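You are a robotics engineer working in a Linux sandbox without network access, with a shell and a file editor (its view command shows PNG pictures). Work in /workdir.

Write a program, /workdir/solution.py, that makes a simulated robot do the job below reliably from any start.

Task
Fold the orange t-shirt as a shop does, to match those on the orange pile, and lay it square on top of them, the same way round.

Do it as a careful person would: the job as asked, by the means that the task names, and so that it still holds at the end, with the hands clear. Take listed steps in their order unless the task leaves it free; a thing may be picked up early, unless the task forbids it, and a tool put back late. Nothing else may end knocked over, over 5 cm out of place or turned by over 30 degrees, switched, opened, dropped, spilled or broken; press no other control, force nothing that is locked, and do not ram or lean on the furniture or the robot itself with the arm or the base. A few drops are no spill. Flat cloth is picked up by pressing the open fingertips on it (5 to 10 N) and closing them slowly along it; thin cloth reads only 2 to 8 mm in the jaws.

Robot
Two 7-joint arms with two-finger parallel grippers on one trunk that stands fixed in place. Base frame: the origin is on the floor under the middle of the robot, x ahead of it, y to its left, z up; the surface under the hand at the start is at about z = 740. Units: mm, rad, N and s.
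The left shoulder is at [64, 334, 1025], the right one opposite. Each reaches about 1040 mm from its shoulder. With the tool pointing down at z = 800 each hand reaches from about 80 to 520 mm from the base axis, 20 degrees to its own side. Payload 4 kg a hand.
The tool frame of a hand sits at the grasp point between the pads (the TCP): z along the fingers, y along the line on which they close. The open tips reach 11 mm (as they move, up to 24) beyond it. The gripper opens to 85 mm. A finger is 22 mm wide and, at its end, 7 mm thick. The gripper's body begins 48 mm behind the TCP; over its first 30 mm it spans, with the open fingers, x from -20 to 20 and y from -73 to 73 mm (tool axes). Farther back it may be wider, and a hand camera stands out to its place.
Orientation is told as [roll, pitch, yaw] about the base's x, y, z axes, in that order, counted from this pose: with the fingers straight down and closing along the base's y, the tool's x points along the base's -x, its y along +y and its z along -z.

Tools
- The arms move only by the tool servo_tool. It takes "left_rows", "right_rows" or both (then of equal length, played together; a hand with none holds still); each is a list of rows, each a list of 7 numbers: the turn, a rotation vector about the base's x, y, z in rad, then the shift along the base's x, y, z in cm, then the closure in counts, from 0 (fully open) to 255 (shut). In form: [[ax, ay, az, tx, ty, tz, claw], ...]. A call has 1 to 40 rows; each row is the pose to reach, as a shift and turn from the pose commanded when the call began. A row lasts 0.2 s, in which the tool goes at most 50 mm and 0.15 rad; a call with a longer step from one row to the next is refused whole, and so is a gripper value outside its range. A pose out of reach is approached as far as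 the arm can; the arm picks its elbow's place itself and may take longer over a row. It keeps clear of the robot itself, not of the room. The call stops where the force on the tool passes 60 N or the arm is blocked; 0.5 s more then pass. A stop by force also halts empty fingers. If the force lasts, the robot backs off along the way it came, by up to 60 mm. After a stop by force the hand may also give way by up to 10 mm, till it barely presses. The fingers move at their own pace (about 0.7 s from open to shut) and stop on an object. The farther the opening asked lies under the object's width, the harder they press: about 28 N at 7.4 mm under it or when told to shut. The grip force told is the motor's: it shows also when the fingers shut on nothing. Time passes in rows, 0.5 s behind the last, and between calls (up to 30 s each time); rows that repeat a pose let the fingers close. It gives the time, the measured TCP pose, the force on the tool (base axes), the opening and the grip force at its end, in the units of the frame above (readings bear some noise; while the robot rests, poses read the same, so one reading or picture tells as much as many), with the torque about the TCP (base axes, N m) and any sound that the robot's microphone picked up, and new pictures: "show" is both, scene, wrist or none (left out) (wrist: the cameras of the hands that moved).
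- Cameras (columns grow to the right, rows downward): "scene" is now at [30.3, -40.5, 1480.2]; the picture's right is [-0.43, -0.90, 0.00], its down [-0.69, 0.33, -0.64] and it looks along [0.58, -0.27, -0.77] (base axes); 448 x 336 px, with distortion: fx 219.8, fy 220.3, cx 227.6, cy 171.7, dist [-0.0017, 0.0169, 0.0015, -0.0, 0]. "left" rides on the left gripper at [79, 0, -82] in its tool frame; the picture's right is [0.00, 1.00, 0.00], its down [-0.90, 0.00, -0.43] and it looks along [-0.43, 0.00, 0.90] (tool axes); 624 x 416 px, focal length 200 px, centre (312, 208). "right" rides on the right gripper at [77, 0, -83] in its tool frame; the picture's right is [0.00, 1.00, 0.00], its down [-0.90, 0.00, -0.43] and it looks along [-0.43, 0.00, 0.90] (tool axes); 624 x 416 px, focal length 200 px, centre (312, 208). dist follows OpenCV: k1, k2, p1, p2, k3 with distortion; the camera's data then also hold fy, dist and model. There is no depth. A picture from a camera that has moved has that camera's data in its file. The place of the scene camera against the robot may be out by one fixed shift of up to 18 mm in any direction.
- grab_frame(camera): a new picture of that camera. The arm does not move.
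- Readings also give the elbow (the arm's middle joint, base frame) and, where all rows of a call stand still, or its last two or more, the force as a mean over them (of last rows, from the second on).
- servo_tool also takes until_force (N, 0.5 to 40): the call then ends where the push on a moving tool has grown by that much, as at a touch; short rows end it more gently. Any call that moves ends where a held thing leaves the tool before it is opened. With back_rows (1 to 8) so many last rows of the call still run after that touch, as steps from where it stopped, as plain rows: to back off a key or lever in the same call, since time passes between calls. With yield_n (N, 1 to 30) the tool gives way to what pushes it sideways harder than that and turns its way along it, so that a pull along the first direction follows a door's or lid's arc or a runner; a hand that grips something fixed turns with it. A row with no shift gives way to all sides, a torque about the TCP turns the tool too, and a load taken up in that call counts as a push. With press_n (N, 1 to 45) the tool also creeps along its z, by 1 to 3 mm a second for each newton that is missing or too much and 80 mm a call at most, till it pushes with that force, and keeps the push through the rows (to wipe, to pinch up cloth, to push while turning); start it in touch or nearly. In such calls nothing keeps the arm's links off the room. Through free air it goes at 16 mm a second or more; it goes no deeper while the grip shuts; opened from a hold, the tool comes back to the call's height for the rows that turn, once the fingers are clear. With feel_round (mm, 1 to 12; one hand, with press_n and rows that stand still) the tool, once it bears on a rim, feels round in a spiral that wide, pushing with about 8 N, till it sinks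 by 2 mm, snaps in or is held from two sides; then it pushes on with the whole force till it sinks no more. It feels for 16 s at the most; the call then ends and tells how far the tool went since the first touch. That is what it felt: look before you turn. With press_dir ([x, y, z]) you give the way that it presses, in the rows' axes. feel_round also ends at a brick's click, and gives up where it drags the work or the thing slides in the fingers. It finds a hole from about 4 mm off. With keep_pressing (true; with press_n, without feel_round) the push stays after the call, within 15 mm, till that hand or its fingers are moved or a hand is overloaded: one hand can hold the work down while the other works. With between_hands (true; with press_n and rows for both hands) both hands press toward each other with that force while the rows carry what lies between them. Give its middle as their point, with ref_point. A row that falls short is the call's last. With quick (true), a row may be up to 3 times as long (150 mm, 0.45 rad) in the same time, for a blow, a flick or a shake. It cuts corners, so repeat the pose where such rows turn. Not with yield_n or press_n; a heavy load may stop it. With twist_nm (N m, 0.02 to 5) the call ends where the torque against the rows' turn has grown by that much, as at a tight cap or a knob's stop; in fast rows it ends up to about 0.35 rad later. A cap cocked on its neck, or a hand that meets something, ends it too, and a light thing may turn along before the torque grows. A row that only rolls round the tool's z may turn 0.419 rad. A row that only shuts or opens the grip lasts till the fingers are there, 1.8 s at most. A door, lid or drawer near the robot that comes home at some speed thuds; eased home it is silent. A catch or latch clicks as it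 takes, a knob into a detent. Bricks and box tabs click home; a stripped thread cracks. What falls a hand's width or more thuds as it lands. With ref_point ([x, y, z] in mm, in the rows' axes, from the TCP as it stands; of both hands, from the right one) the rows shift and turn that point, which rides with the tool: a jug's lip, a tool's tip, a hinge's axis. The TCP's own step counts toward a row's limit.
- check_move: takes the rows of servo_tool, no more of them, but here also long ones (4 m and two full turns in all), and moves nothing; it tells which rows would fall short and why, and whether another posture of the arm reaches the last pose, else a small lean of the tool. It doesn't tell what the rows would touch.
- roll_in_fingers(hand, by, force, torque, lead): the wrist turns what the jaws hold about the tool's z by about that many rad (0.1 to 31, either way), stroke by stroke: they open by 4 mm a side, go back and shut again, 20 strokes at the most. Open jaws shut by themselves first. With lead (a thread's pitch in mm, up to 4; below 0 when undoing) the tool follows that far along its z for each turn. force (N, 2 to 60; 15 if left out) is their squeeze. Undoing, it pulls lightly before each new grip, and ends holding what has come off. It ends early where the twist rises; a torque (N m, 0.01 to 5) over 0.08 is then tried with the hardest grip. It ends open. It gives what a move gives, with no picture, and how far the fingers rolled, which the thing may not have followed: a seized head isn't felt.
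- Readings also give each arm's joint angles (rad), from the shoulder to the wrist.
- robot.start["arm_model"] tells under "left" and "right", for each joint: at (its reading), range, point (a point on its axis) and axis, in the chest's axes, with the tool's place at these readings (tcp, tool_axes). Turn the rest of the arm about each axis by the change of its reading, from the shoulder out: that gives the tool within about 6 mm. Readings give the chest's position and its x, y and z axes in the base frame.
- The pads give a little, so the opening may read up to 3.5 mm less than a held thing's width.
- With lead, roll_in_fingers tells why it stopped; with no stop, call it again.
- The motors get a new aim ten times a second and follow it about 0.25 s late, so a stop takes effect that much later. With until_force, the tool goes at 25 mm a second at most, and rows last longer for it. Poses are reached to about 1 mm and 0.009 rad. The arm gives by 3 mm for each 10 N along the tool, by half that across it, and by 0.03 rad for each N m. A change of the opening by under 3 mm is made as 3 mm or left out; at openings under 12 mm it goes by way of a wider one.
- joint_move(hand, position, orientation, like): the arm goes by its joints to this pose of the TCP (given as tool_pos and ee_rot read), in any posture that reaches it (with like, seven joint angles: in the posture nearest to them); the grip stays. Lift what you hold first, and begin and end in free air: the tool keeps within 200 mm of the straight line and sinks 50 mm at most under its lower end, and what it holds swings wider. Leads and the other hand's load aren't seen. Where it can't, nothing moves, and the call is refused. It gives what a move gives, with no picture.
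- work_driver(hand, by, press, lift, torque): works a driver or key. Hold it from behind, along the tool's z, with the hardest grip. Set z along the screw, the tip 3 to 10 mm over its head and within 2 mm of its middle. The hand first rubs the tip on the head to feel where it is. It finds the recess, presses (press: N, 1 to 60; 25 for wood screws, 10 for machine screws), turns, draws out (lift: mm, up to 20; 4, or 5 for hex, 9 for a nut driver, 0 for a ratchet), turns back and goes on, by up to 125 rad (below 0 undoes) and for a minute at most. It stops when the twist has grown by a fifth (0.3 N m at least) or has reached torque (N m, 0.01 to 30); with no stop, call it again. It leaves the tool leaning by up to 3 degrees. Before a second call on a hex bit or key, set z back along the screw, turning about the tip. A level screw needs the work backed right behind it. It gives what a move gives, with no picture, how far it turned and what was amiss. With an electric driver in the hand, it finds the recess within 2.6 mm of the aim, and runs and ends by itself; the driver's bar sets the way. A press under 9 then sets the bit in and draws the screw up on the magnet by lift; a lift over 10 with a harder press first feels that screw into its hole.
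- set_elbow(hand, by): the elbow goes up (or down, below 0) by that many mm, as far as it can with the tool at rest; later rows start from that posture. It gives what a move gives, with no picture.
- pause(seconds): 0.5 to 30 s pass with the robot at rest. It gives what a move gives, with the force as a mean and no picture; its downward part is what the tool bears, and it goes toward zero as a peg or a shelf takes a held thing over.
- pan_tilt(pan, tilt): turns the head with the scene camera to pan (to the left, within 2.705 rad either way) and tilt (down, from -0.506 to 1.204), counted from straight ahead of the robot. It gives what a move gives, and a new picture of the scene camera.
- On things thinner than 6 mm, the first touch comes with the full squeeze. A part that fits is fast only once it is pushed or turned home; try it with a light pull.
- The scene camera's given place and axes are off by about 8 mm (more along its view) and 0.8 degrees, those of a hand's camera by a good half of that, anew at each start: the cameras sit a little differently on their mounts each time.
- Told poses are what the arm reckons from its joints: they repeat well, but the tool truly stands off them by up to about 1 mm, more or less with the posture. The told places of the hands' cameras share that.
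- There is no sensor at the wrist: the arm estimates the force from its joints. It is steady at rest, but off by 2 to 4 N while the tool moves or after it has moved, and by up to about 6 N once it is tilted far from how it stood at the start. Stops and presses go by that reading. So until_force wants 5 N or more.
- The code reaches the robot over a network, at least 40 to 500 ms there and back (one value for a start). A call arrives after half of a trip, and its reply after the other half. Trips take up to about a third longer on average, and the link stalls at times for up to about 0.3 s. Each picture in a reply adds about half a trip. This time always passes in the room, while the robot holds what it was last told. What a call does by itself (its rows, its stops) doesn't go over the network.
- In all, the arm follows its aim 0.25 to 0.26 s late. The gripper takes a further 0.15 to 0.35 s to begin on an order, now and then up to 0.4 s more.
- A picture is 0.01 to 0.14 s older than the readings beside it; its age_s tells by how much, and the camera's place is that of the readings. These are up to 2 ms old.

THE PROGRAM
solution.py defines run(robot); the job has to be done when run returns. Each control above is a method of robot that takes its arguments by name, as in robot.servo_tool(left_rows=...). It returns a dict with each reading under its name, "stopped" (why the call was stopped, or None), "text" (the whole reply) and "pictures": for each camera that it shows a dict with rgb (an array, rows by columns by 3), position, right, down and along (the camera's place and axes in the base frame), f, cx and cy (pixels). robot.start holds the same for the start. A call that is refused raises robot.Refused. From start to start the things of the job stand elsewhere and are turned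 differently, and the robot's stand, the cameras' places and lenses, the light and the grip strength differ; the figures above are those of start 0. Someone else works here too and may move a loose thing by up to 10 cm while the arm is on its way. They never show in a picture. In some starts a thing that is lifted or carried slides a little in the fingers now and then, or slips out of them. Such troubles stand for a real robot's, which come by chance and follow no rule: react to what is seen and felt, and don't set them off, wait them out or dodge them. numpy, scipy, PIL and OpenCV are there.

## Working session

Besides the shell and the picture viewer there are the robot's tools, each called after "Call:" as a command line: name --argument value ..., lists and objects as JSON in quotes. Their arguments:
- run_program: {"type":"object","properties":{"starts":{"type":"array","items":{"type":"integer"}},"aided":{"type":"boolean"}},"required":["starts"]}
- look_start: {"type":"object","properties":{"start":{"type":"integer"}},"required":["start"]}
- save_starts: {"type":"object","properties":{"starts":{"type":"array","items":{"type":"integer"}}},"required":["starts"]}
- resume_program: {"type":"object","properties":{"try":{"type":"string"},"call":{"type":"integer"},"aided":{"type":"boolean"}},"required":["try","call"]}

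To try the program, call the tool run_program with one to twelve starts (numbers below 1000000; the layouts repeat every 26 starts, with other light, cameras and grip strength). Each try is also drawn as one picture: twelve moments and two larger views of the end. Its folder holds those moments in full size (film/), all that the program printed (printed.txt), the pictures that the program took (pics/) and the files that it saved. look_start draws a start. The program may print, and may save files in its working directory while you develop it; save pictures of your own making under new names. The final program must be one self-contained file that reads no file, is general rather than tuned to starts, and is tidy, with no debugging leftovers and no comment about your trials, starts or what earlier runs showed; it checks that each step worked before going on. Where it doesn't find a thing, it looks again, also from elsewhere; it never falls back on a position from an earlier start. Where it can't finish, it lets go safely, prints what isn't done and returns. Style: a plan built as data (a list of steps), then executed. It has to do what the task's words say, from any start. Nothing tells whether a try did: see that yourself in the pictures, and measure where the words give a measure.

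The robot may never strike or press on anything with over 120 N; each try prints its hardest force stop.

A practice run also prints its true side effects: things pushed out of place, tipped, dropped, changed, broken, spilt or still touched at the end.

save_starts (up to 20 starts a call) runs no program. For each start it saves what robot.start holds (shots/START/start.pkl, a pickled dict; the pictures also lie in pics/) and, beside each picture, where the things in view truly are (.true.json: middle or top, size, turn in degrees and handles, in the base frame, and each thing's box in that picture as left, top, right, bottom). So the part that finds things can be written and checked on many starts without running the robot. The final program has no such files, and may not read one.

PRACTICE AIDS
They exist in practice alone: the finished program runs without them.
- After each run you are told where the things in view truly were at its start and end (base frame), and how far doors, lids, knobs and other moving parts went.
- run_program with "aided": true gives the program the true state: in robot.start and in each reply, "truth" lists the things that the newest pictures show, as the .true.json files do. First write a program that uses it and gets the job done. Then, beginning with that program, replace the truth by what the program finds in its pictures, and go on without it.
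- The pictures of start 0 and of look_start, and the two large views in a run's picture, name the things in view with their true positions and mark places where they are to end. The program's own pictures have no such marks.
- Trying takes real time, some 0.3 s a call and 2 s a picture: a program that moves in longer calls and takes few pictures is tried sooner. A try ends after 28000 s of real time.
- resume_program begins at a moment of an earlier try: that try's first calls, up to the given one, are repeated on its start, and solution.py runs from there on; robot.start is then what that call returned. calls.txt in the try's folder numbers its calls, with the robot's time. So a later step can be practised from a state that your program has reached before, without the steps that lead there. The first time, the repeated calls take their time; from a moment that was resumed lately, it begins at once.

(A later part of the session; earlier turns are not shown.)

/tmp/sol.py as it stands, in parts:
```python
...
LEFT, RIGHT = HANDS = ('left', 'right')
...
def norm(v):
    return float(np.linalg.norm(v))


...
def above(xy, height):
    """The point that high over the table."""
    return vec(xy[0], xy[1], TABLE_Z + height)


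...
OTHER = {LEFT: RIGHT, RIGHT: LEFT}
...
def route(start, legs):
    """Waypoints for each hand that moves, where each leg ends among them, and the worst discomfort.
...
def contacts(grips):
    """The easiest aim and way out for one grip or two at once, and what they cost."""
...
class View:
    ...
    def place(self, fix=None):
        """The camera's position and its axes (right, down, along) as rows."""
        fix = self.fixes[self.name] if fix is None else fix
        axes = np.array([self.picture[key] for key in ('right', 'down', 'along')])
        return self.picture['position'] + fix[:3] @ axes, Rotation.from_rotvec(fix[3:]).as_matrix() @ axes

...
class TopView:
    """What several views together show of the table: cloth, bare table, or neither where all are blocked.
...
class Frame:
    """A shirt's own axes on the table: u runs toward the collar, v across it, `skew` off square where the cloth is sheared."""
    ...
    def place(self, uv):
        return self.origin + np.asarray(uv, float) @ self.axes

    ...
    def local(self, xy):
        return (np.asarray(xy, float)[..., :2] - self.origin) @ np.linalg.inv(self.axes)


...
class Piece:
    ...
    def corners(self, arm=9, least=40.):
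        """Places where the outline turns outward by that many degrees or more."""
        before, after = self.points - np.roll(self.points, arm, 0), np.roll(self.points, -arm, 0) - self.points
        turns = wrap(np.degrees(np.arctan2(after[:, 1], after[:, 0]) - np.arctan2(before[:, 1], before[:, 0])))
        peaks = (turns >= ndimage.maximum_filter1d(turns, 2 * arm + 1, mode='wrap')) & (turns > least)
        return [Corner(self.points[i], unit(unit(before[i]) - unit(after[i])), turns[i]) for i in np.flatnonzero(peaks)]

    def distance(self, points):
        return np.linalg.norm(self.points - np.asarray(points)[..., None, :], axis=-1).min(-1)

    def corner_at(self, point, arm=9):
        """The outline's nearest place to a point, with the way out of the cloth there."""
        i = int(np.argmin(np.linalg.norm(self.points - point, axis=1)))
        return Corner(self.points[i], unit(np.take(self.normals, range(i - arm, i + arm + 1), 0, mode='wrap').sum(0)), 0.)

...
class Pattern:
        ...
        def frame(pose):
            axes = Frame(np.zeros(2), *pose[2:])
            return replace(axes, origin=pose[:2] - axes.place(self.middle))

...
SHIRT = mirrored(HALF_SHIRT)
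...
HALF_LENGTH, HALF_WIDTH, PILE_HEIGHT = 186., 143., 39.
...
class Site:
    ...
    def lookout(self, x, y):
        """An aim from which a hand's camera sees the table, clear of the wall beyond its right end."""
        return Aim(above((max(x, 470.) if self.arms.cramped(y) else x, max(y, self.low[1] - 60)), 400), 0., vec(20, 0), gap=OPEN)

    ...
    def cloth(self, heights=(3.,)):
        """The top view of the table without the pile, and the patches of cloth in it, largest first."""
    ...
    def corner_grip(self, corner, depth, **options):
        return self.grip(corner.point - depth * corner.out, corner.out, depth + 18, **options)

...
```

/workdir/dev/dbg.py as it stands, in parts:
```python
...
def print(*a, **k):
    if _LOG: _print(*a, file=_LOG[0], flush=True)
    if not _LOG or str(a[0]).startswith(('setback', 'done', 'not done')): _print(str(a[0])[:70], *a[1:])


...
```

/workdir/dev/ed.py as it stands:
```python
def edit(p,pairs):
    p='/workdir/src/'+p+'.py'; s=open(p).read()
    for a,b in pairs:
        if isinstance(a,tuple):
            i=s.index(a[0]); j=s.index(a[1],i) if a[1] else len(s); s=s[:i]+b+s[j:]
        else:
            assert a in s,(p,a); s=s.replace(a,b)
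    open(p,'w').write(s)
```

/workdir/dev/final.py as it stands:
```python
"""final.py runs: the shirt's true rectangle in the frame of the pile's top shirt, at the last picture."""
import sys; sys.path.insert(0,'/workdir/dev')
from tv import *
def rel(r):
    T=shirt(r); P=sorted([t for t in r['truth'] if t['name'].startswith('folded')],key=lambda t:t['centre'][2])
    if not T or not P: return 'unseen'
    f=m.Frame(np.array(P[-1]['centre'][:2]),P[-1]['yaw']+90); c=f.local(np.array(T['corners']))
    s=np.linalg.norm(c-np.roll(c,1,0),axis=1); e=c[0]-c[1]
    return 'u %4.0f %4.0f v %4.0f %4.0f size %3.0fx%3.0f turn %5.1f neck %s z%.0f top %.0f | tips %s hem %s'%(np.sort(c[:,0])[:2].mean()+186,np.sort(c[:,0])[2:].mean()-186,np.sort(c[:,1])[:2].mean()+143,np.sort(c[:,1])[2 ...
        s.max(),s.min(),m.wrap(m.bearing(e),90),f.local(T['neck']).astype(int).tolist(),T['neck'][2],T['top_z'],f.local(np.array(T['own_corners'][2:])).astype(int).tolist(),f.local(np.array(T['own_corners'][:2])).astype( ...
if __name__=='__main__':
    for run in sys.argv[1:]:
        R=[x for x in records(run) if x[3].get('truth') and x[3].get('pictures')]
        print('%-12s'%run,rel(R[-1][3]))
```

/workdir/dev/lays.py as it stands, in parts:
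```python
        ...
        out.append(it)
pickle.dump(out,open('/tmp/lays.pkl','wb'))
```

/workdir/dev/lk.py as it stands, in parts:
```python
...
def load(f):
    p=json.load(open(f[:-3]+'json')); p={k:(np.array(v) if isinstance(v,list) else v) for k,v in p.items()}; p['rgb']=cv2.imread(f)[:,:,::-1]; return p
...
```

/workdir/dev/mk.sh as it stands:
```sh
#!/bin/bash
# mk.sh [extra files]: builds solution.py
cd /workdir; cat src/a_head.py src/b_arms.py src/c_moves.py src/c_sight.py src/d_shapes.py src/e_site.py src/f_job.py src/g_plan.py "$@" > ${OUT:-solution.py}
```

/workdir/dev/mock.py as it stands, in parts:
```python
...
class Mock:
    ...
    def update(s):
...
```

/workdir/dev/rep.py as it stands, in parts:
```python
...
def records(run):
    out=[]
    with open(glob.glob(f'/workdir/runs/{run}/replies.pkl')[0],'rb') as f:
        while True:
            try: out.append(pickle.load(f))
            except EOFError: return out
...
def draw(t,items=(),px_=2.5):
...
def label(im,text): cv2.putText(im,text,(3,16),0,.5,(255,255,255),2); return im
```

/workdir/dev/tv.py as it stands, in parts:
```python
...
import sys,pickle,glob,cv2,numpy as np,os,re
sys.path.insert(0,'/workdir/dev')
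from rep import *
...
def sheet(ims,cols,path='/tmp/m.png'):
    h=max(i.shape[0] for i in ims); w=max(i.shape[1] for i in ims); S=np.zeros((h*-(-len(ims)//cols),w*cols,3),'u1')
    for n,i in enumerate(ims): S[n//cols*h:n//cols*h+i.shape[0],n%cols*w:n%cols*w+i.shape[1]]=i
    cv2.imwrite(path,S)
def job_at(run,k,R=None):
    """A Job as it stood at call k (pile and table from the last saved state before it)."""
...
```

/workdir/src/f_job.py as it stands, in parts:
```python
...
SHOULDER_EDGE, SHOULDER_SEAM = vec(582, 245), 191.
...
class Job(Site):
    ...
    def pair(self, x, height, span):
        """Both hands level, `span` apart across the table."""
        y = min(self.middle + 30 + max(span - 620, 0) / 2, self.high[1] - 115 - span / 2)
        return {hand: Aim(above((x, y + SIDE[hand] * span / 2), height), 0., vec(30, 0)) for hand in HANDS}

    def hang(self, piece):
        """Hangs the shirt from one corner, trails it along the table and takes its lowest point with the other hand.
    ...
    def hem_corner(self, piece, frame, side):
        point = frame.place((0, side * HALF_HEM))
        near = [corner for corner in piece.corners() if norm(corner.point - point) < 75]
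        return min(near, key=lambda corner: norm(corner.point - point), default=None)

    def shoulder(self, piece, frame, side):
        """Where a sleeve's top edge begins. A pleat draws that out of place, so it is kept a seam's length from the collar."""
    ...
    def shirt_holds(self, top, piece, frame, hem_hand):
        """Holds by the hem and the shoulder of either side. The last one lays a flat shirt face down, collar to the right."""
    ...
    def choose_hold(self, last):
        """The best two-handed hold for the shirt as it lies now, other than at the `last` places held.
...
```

View /tmp/m.png

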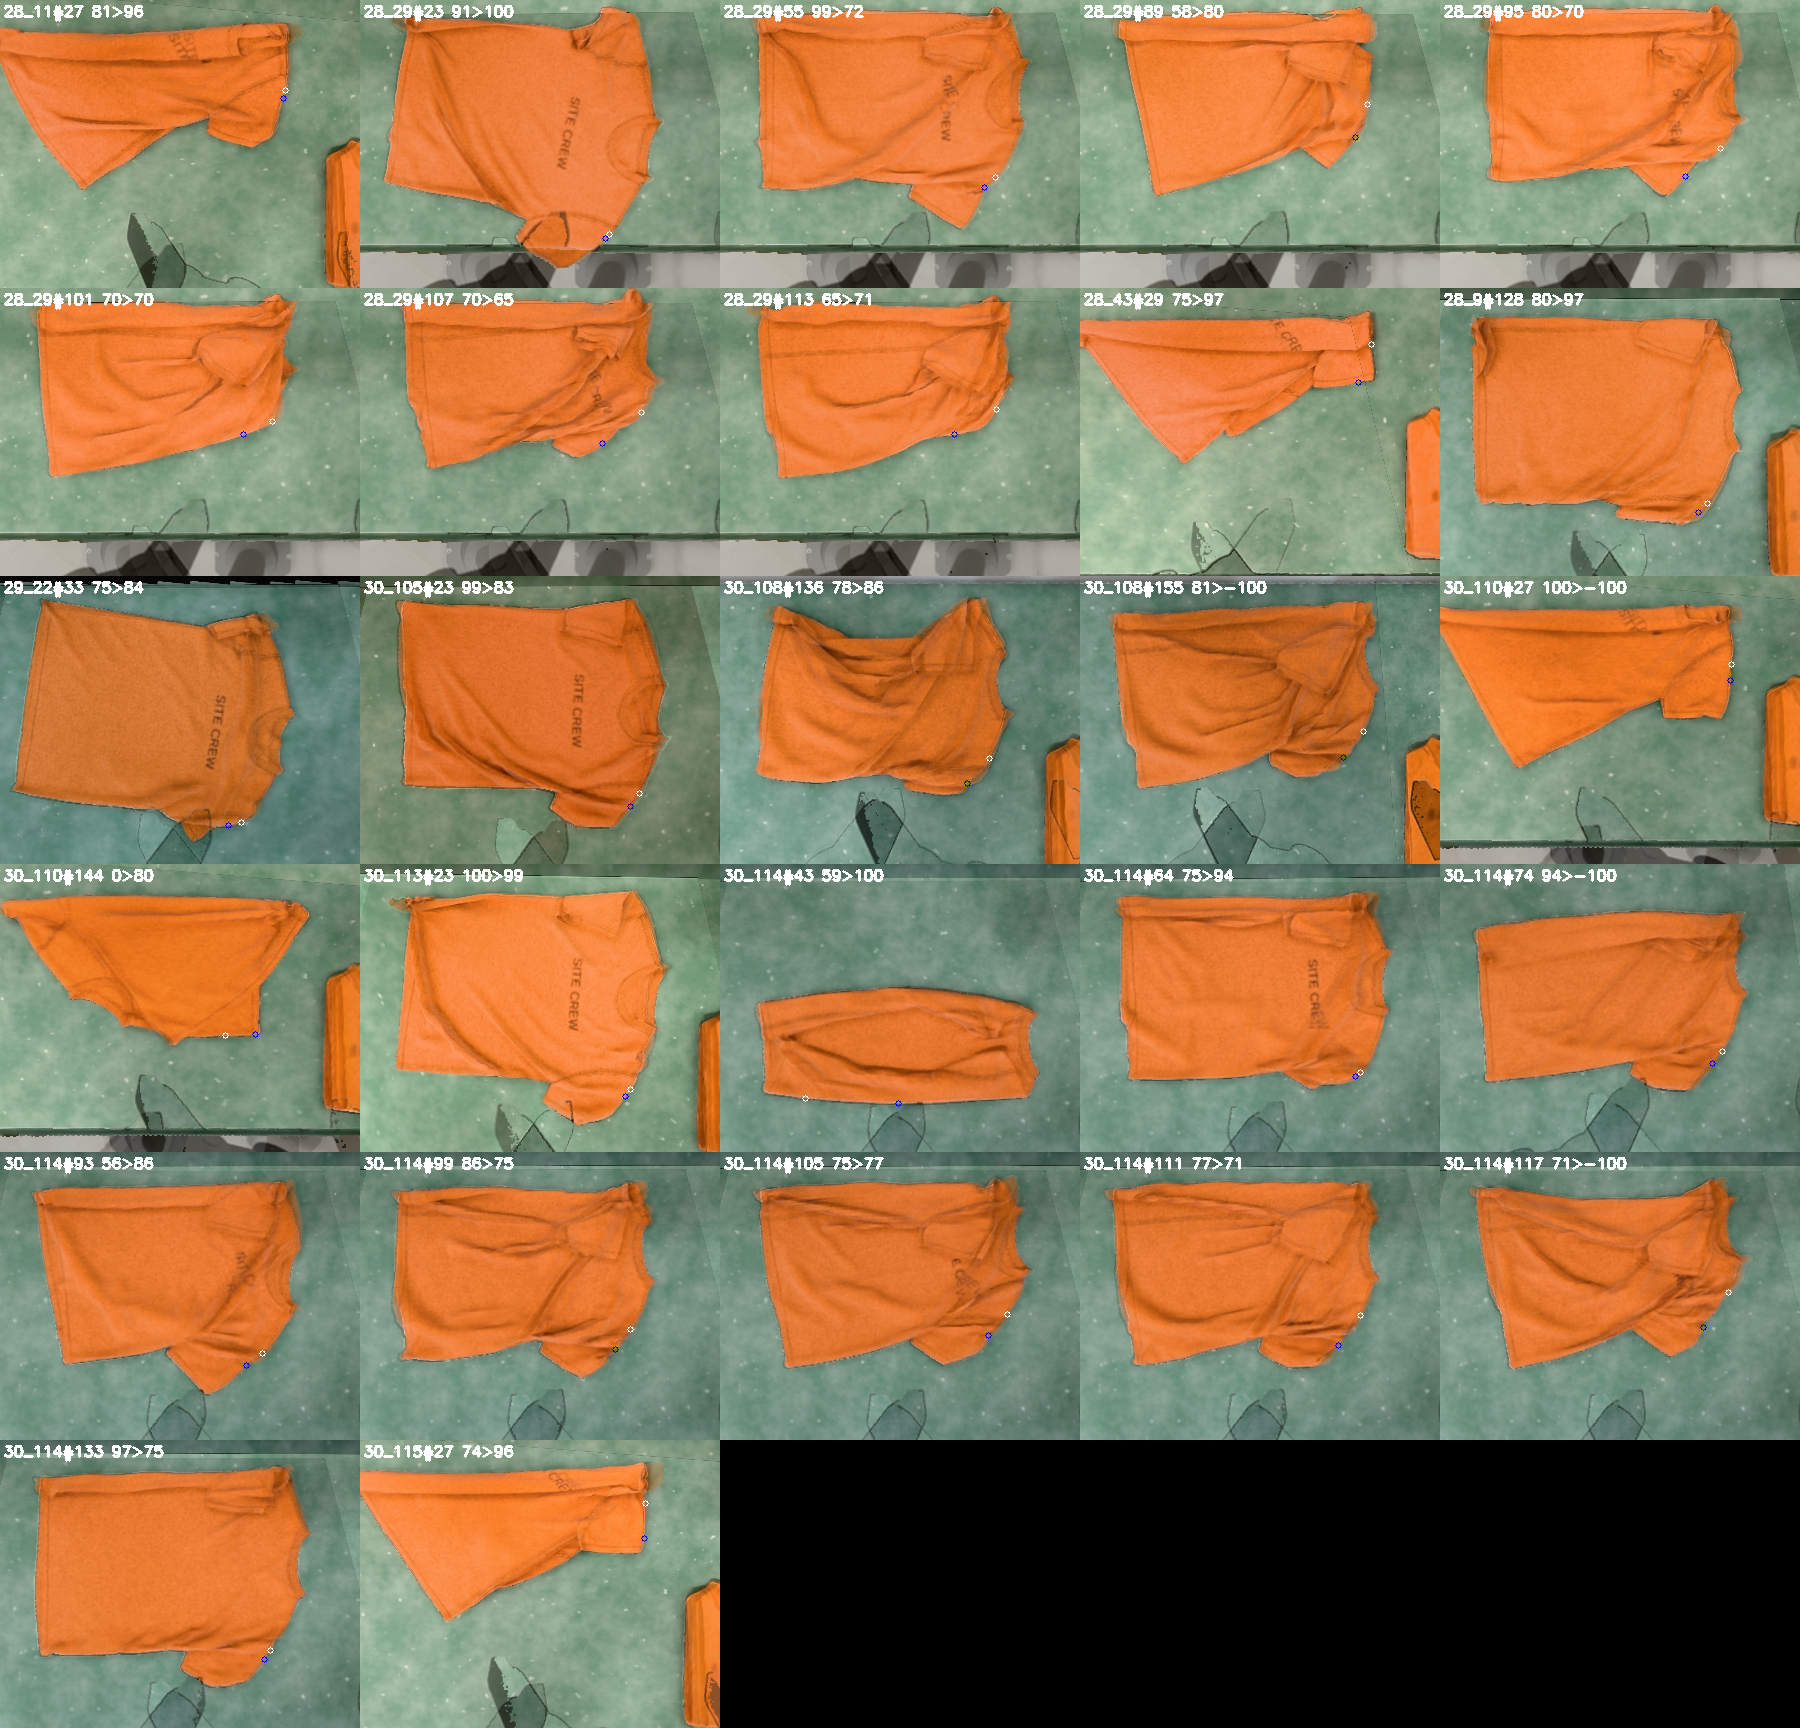

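```bash
cd /workdir; cat > /tmp/a6.py <<'E'
import sys; sys.path.insert(0,'/workdir/dev')
from tv import *
j=job_at('030_start108',37)
D=pickle.load(open('/tmp/lays.pkl','rb'))
for it in D:
    if not it['frame'] or it['score']<.3: continue
    pc=object.__new__(m.Piece); pc.__dict__.update(it['piece']); fr=m.Frame(**it['frame']); g=it['grips'][1]; side=np.sign(fr.local(g)[1])
    s=j.shoulder(pc,fr,side); old=pc.corner_at(fr.place(m.SHOULDER_EDGE*(1,side)))
    if s and m.norm(s.point-old.point)>3: print('%s#%d %.2f'%(it['run'].replace('start','')[1:],it['k'],pc.area/m.SHIRT.area),end=' | ')
E
python /tmp/a6.py; cat dev/stk.py | head -30; python dev/stk.py $(cd runs; ls -d 029_*) 2>&1 | cut -c1-220
```

```text
28_11#27 0.59 | 28_29#23 0.92 | 28_29#55 0.84 | 28_29#89 0.66 | 28_29#95 0.73 | 28_29#101 0.67 | 28_29#107 0.64 | 28_29#113 0.65 | 28_43#29 0.49 | 28_9#128 0.89 | 29_22#33 0.91 | 30_105#23 0.89 | 30_108#136 0.68 | 30_108#155 0.74 | 30_110#27 0.60 | 30_110#144 0.56 | 30_113#23 0.88 | 30_114#43 0.52 | 30_114#64 0.85 | 30_114#74 0.74 | 30_114#93 0.79 | 30_114#99 0.75 | 30_114#105 0.76 | 30_114#111 0.77 | 30_114#117 0.67 | 30_114#133 0.89 | 30_115#27 0.52 | """stk.py runs: truth at the look after each stack."""
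import sys; sys.path.insert(0,'/workdir/dev')
from final import *
from stage import stages
for run in sys.argv[1:]:
    R=records(run); N=names(run); L=open(f'/workdir/runs/{run}/log.txt').read().split('\n'); on=False
    for l in L:
        if l.startswith('== step'): on=l.startswith('== step 8')
        g=re.match(r' *(\d+) \[',l)
        if on and g and l.endswith('pic'):
            k=int(g.group(1)); print('%-12s'%run,k,rel([x for x in R if x[0]==k][0][3])); on=False
029_start10  64 u    9  -58 v    3   -0 size 319x283 turn   6.6 neck [153, 26] z781 top 836 | tips [[-78, -123], [9, 106]] hem [[70, 35], [107, -91]]
029_start18  64 u    2  -35 v    0   -3 size 336x279 turn   2.2 neck [174, 25] z781 top 815 | tips [[31, -6], [27, 97]] hem [[68, 10], [93, -42]]
029_start22  80 u    1  -22 v   36  -10 size 375x203 turn  -0.3 neck [164, 8] z781 top 817 | tips [[-61, 13], [-12, 25]] hem [[82, 34], [70, -11]]
029_start23  67 u    9  -29 v   -1   -4 size 342x281 turn   0.4 neck [179, 12] z781 top 818 | tips [[44, -46], [-2, 65]] hem [[85, 23], [86, -32]]
029_start24  67 u   -6  -46 v  -14  -14 size 339x284 turn   1.4 neck [159, 0] z781 top 814 | tips [[1, -19], [64, 93]] hem [[78, 0], [99, -72]]
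029_start26  102 u    3  -44 v    2   -0 size 329x273 turn   1.9 neck [163, 10] z781 top 819 | tips [[81, -88], [10, 144]] hem [[80, 39], [82, -58]]
029_start33  65 u    3  -37 v   -1  -13 size 345x268 turn   2.3 neck [169, -6] z781 top 819 | tips [[-58, -114], [59, 120]] hem [[90, -4], [53, -103]]
029_start34  72 u    4  -40 v  -12  -12 size 332x268 turn  -1.1 neck [169, -4] z781 top 818 | tips [[33, -21], [52, 111]] hem [[91, 5], [106, -43]]
029_start38  66 u    8  -32 v   10    6 size 346x280 turn   1.0 neck [170, 22] z781 top 814 | tips [[-36, -79], [53, 98]] hem [[65, -57], [92, -109]]
029_start39  63 u    6  -33 v    8   -6 size 334x267 turn   2.2 neck [163, 33] z781 top 815 | tips [[-5, -17], [-34, 50]] hem [[92, 3], [97, -44]]
029_start42  65 u   -1  -29 v   -2  -11 size 345x268 turn  -2.8 neck [171, -7] z781 top 813 | tips [[43, -71], [47, 69]] hem [[90, 15], [59, -36]]
029_start45  64 u    9  -23 v   -9   -9 size 350x282 turn   1.4 neck [192, 12] z780 top 811 | tips [[23, -27], [84, 119]] hem [[71, -25], [94, -71]]
```

```bash
cd /workdir; cat > /tmp/a7.py <<'E'
import re,glob,collections
rows=[]
for f in sorted(glob.glob('/workdir/runs/02[6-9]_*/log.txt')+glob.glob('/workdir/runs/03*/log.txt')):
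    cur={}
    for l in open(f):
        if re.match(r' *\d+ \[',l):
            name=l[17:44].strip()
            for h,g in re.findall(r'([lr])\[[^\]]*\] F\d+ g([\d.]+)',l):
                g=float(g)
                if name.endswith('pinch') and g<12: cur[h]=[g,name.split('/')[0],f.split('/')[3],int(l[:3]),'kept']; rows.append(cur[h])
                elif h in cur:
                    if g>12:
                        if name.endswith('pinch') and cur[h][3]==int(l[:3])-1: cur[h][4]='retry'
                        del cur[h]
                    elif g<.6: cur[h][4]='LOST'; del cur[h]
B=collections.defaultdict(collections.Counter)
for r in rows: B[min(int(r[0]*4)/4,3.5)][r[4]]+=1
for b in sorted(B): print(b,dict(B[b]))
print([r for r in rows if r[4]=='LOST'])
E
python /tmp/a7.py
```

```text
0.0 {'retry': 19, 'kept': 2}
0.25 {'retry': 3}
0.5 {'retry': 1}
0.75 {'retry': 1}
1.0 {'retry': 1}
1.25 {'retry': 3, 'kept': 2, 'LOST': 1}
1.5 {'kept': 12, 'LOST': 2}
1.75 {'LOST': 1, 'kept': 36}
2.0 {'kept': 60}
2.25 {'kept': 210, 'LOST': 2}
2.5 {'kept': 93, 'LOST': 1}
2.75 {'kept': 142}
3.0 {'kept': 122}
3.25 {'kept': 25}
3.5 {'kept': 324, 'LOST': 1}
[[2.4, 'open_out', '026_start0', 19, 'LOST'], [1.8, 'open_out', '026_start0', 46, 'LOST'], [3.6, 'open_out', '026_start17', 28, 'LOST'], [2.4, 'open_out', '026_start17', 28, 'LOST'], [2.7, 'open_out', '026_start6', 33, 'LOST'], [1.5, 'open_out', '027_start3', 36, 'LOST'], [1.3, 'hang', '030_start108', 19, 'LOST'], [1.6, 'open_out', '030_start108', 90, 'LOST']]
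```

```bash
cd /workdir; cat > /tmp/e3.py <<'E'
import sys; sys.path.insert(0,'/workdir/dev')
from ed import edit
edit('f_job',[
("        if tip is not None and norm(","        if tip is not None and piece.area > .62 * SHIRT.area and norm("),
("self.pair(far, 60, span).items()) > .3","self.pair(far + 25, 60, span).items()) > .3"),
("FOLD_DEPTH - 15 - HALF_LENGTH, v)","FOLD_DEPTH - 14 - HALF_LENGTH, v + 4)"),
("if u < 135 or","if u < 130 or"),
])
edit('c_moves',[("((0., 1.5), (12., 1.), (26., .6))","((0., 1.7), (12., 1.4), (26., .6))")])
E
python /tmp/e3.py; sed -n '/def shoulder/,/def lift/p;/def choose_hold/,/def check_open/p' src/f_job.py; OUT=/tmp/sol.py dev/mk.sh; (OMP_NUM_THREADS=1 python dev/mock.py 4 12 17 > /tmp/k1.txt 2>&1 & OMP_NUM_THREADS=1 python dev/mock.py 15 20 > /tmp/k2.txt 2>&1; wait); tail -n 12 /tmp/k1.txt /tmp/k2.txt | cut -c1-160
```

```text
    def shoulder(self, piece, frame, side):
        """Where a sleeve's top edge begins. A pleat draws that out of place, so it is kept a seam's length from the collar."""
        spot = frame.place(SHOULDER_EDGE * (1, side))
        if piece.distance(spot) > 35:
            return None
        spot = piece.corner_at(spot).point
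        tips = [frame.local(corner.point) * (1, side) for corner in piece.corners(4, 35.)]
        tip = max((uv for uv in tips if uv[0] > 590 and 20 < uv[1] < 200), key=lambda uv: uv[1], default=None)
        if tip is not None and piece.area > .62 * SHIRT.area and norm(frame.place(tip * (1, side)) - spot) < SHOULDER_SEAM - 20:
            outline = frame.local(piece.points) * (1, side)
            spot = piece.points[np.argmin(np.abs(np.linalg.norm(outline - tip, axis=1) - SHOULDER_SEAM) + 1000 * (outline[:, 1] < tip[1] + 60))]
        return piece.corner_at(spot, 4)

    def shirt_holds(self, top, piece, frame, hem_hand):
        """Holds by the hem and the shoulder of either side. The last one lays a flat shirt face down, collar to the right."""
        face_up = shows_print(self.views, frame.moved((PRINT_U, 0)))
        for side in (1, -1):
            hem, shoulder = self.hem_corner(piece, frame, side), self.shoulder(piece, frame, side)
            if hem:
                whole = fullness(top, piece, frame, side)
                flat = whole > .65 and piece.area > .75 * SHIRT.area
                if flat:
                    hem = replace(hem, out=unit(hem.out - frame.axes[0]))
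                grips = {hem_hand: self.corner_grip(hem, 32.),
                         OTHER[hem_hand]: self.corner_grip(shoulder or piece.farthest(vec(1, .8 * side) @ frame.axes), 28.)}
                last = hem_hand == LEFT and face_up == (side < 0) and shoulder is not None and flat
                far = (frame.axes[1] @ X) * side > .7
                yield Hold(grips, SIDE[hem_hand] * COLLAR_RIGHT, 12 * whole + 2 * last - 3 * far, last)

    def lift(self, height, span):
    def choose_hold(self, last):
        """The best two-handed hold for the shirt as it lies now, other than at the `last` places held.

        There is none for a shirt that lies open with its collar to the left: that has to be hung anew."""
        self.find_pile()
        top, (piece, *_) = self.cloth()
        holds = []

        def useful(hold):
            return hold.cost() < 40 and any(norm(hold.grips[hand].point - last[hand][:2]) > 130 for hand in HANDS)
        frame, score = self.recognise(piece) if piece.area > .45 * SHIRT.area else (None, 0.)
        self.shirt = frame if score > .33 else None
        if self.shirt:
            hem_hand = LEFT if abs(wrap(COLLAR_RIGHT - frame.angle)) < 118 else RIGHT
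            if hem_hand == RIGHT and piece.area > .7 * SHIRT.area:
                return None
            holds = list(filter(useful, self.shirt_holds(top, piece, frame, hem_hand)))
        if not holds and self.guesses < 2:
            self.guesses += 1
            holds = list(filter(useful, self.guessed_holds(piece)))
        return min(holds, key=Hold.cost, default=None)

    def open_out(self):
        """Takes the shirt up and lays it out again, until it comes to lie face down with its far edge still in the hands."""
        arms = self.arms
        last = {hand: SHOULDER[hand] for hand in HANDS}
        for _ in range(12):
            hold = self.choose_hold(last)
            if not hold or self.lays > (6 if hold.last else 4):
                length, self.shirt = self.hang(self.cloth((2., 14.))[1][0]), None
                self.lay_away(length, 620)
            else:
                self.lays, self.hangs, self.shirt = self.lays + 1, 0, None
                pinch(arms, hold.grips)
                self.lay_away(hold.span, 730)
                if hold.collar:
                    hand = LEFT if hold.collar == COLLAR_RIGHT else RIGHT
                    self.shirt = Frame(arms.tip(hand)[:2] + vec(-165, 20 * SIDE[hand]), hold.collar)
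                if hold.last:
                    return
            arms.move({'speed': 200, **{hand: Aim(above(arms.tip(hand), 30), None, arms.aim[hand].lean) for hand in HANDS}}, slack=50.)
            arms.holding, last = set(), {hand: arms.tip(hand) for hand in HANDS}
            self.look({'rows': 3, **{hand: Aim(gap=34.) for hand in HANDS}},
                      {hand: Aim(arms.tip(hand) + vec(-10, SIDE[hand] * 25, 110)) for hand in HANDS})
        raise Mishap('the shirt would not lie flat')

    def check_open(self):
==> /tmp/k1.txt <==
   MOCK put_pile_back/push_pile/slide_pile wall 13 [ 409. -261.  885.] elbow [ 198. -330. 1422.] wrist [ 420. -363. 1202.] q [ 0.04  0.33  0.18  2.02 -0.46  0.9
== layout 12 (566, -712)
done
   sim 265 s, cpu 18 s, elbows 7 calls 80 [None, '-90.0 -6', '-90.0 -14']
   MOCK fold_length/pinch near 45 [ 398. -202.  816.] [ 638. -202.  814.] links ((18), (7)) q [ 0.9  0.8 -0.3  1.3  0.4  0.9 -0.9] [ 0.5  0.9  0.6  1.2 -0.5  1.
   MOCK pinch near 26 [631.   8. 813.] [403.   8. 816.] links ((11), (19)) q [ 0.7  1.   0.5  0.9 -0.4  1.3 -0.3] [ 0.4  0.7 -0.7  1.8  0.9  0.8 -1.6]
   MOCK  near 10 [631.  21. 786.] [402.  21. 788.] links ((11), (19)) q [ 0.6  1.1  0.5  0.9 -0.5  1.3 -0.2] [ 0.9  0.6 -0.   1.8  0.3  0.6 -1.1]
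   MOCK put_pile_back/straighten_pile/carry_pile/slide_pile near 68 [ 342. -210.  814.] [ 704. -209.  817.] links ((18), (7)) q [ 1.3  0.9  0.4  1.3 -0.3  1.  -
== layout 17 (516, -13)
done
   sim 306 s, cpu 20 s, elbows 11 calls 118 [None, '-90.0 -5', '-90.0 -14']
   MOCK put_pile_back/straighten_pile/carry_pile/slide_pile near 48 [343. -96. 815.] [695. -96. 814.] links ((19), (7)) q [ 0.9  0.7 -0.3  1.7  0.5  0.8 -1.5] [

==> /tmp/k2.txt <==
== layout 15 (516, -813)
done
   sim 270 s, cpu 19 s, elbows 8 calls 80 [None, '-90.0 -6', '-90.0 -14']
   MOCK fold_length/pinch near 9 [ 389. -290.  816.] [ 639. -296.  815.] links ((19), (6)) q [ 1.1  1.   0.   1.   0.   1.  -0.3] [ 0.1  0.8  0.1  1.4 -0.1  0.9
   MOCK pinch near 62 [631.  10. 813.] [403.  11. 816.] links ((11), (19)) q [ 0.8  1.1  0.8  0.9 -0.7  1.4 -0.2] [ 0.4  0.7 -0.8  1.8  0.9  0.9 -1.7]
   MOCK put_pile_back/straighten_pile/carry_pile/slide_pile near 57 [ 341. -209.  815.] [ 704. -207.  817.] links ((18), (7)) q [ 1.   0.9 -0.1  1.2  0.2  1.  -
== layout 20 (416, -912)
done
   sim 280 s, cpu 18 s, elbows 8 calls 80 [None, '-90.0 -6', '-90.0 -14']
   MOCK fold_length/pinch near 1 [ 391. -389.  819.] [ 640. -394.  816.] links ((19), (4)) q [ 1.   1.1 -0.4  1.   0.8  0.8 -0.8] [-0.2  0.8 -0.2  1.4  0.   0.8
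   MOCK put_pile_back/straighten_pile/carry_pile/slide_pile near 69 [ 342. -265.  816.] [ 702. -263.  817.] links ((18), (7)) q [ 1.1  1.  -0.1  1.   0.1  1.1 -
```

```bash
cd /workdir; cat > /tmp/e4.py <<'E'
import sys; sys.path.insert(0,'/workdir/dev')
from ed import edit
edit('f_job',[
(("    def shoulder(self","    def shirt_holds("),'''    def shoulder(self, piece, frame, side):
        """Where a sleeve's top edge begins. A pleat draws that out of place, so it is kept a seam's length from the collar."""
        outline = frame.local(piece.points) * (1, side)
        offs = np.linalg.norm(outline - SHOULDER_EDGE, axis=1)
        best = np.argmin(offs) if offs.min() < 35 else np.argmax(outline @ (1, .8))
        tips = [frame.local(corner.point) * (1, side) for corner in piece.corners(4, 35.)]
        tip = max((uv for uv in tips if uv[0] > 590 and 20 < uv[1] < 200), key=lambda uv: uv[1], default=None)
        if tip is not None and piece.area > .62 * SHIRT.area and norm(outline[best] - tip) < SHOULDER_SEAM - 20:
            best = np.argmin(np.abs(np.linalg.norm(outline - tip, axis=1) - SHOULDER_SEAM) + 1000 * (outline[:, 1] < tip[1] + 60))
        return piece.corner_at(piece.points[best], 4)

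'''),
("            hem, shoulder = self.hem_corner(piece, frame, side), self.shoulder(piece, frame, side)\n","            hem = self.hem_corner(piece, frame, side)\n"),
(("                grips = {hem_hand:","                far = "),'''                grips = {hem_hand: self.corner_grip(hem, 32.), OTHER[hem_hand]: self.corner_grip(self.shoulder(piece, frame, side), 28.)}
                last = flat and hem_hand == LEFT and face_up == (side < 0) and piece.distance(frame.place(SHOULDER_EDGE * (1, side))) < 35
'''),
])
E
python /tmp/e4.py; cat > /tmp/a8.py <<'E'
import sys; sys.path.insert(0,'/workdir/dev')
from tv import *
ims=[]
class Stop(Exception): pass
for run,k in (('030_start110',34),('030_start110',91),('030_start110',98),('030_start110',104),('030_start108',37),('030_start108',86),('030_start108',109),('030_start108',146),('030_start108',155),('030_start108',202),('030_start115',89),('030_start114',71),('030_start107',23),('030_start110',84),('030_start108',77)):
    R=records(run); k=min([x[0] for x in R if len(x[3].get('pictures') or ())==3],key=lambda x:abs(x-k)); j=job_at(run,k); j.shirt=None; j.guesses=j.hangs=0
    h=j.choose_hold(m.SHOULDER); got={}
    def pinch(arms,g): got.update(g); raise Stop
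    m.pinch=pinch; j.arms.move=lambda *a,**k:None
    try: j.hang(j.cloth((2.,14.))[1][0])
    except Stop: pass
    t=m.TopView(j.views,(280,-400+j.middle-70),(1000,500+j.middle-70))
    items=[('ring',g.point,(255,0,0)) for g in got.values()]+([('ring',g.point,(255,255,255)) for g in h.grips.values()] if h else [])
    ims.append(label(draw(t,items),f"{run[9:]}#{k} hang {list(got)[0]} {m.contacts(got)[1]:.0f} hold {h and (h.collar,bool(h.last))}"))
sheet(ims,5)
for mid,x in ((100,480),(257,515),(403,480),(330,480),(200,565)):
    end=min(mid-330,-230); st=end+630
    A=m.Aim; v=m.vec
    s={'right':A(m.above((480,mid-100),25),0.,v(0,0),True,0.),'left':j.lookout(420,st+450)}
    legs=[{'right':A(m.above((x,(st+mid-100)/2),450),0.),'left':j.lookout(420,st+450)},{'right':A(m.above((x,st),860),None,v(40,0))},{'right':A(m.above((x,st-60),760),None,v(30,0))},{'right':A(m.above((x,end),200)),'left':j.lookout(x-90,st+230)}]
    print(mid,round(m.route(s,legs)[2],2))
E
python /tmp/a8.py
```

```text
100 0.64
257 1.55
403 0.64
330 0.64
200 3.71
```

View /tmp/m.png

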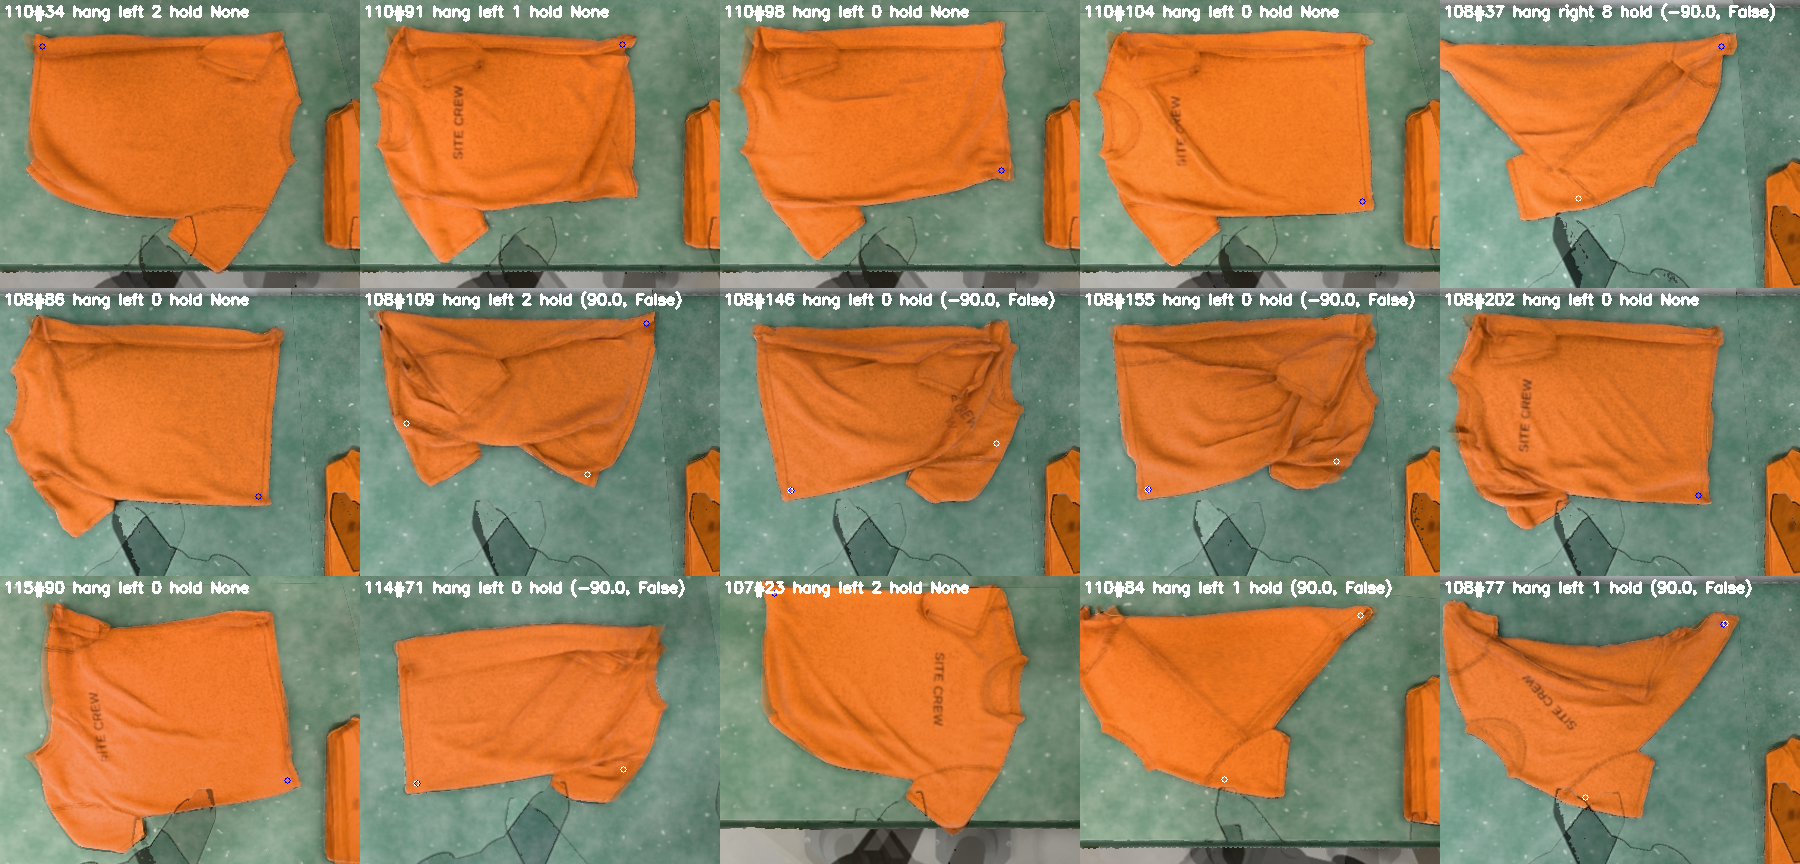

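```bash
cd /workdir; cat > /tmp/a6.py <<'E'
import sys; sys.path.insert(0,'/workdir/dev')
from tv import *
j=job_at('030_start108',37)
D=pickle.load(open('/tmp/lays.pkl','rb'))
for it in D:
    if not it['frame'] or it['score']<.3: continue
    pc=object.__new__(m.Piece); pc.__dict__.update(it['piece']); fr=m.Frame(**it['frame']); g=it['grips'][1]; side=np.sign(fr.local(g)[1])
    if pc.area<.62*m.SHIRT.area: continue
    t=[(np.round(fr.local(c.point)*(1,side)).astype(int).tolist(),round(c.turn)) for c in pc.corners(4,22.)]
    t=[x for x in t if x[0][0]>575 and 110<x[0][1]<215]
    if t: print('%s#%d %.2f'%(it['run'].replace('start','')[1:],it['k'],pc.area/m.SHIRT.area),t,round(100*(it.get('after') or -1)))
E
python /tmp/a6.py
```

```text
28_14#23 0.84 [([628, 148], 28)] 100
28_29#89 0.66 [([624, 142], 67)] 80
28_29#95 0.73 [([630, 171], 61)] 70
28_29#101 0.67 [([645, 129], 73)] 70
28_29#107 0.64 [([625, 177], 62)] 65
28_29#113 0.65 [([625, 176], 59)] 71
29_22#33 0.91 [([603, 210], 31)] 84
29_33#23 0.82 [([626, 112], 26)] 100
30_108#136 0.68 [([622, 137], 35)] 86
30_108#146 0.74 [([634, 149], 35)] 81
30_108#155 0.74 [([637, 148], 58)] -100
30_114#74 0.74 [([665, 117], 66)] -100
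30_114#93 0.79 [([645, 113], 39)] 86
30_114#99 0.75 [([644, 128], 66)] 75
30_114#105 0.76 [([639, 132], 46)] 77
30_114#111 0.77 [([639, 161], 67)] 71
30_114#117 0.67 [([628, 164], 69)] -100
```

```bash
cd /workdir; sed -i 's/piece.corners(4, 35.)/piece.corners(4, 31.)/' src/f_job.py; OUT=/tmp/sol.py dev/mk.sh; OMP_NUM_THREADS=1 python dev/mock.py 13 | grep -v MOCK; rm -rf /tmp/src_031; cp -r src /tmp/src_031; dev/go.sh 5600
```

```text
== layout 13 (516, -513)
done
   sim 265 s, cpu 19 s, elbows 8 calls 80 [None, '-90.0 -6', '-90.0 -14']
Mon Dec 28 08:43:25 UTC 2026
```

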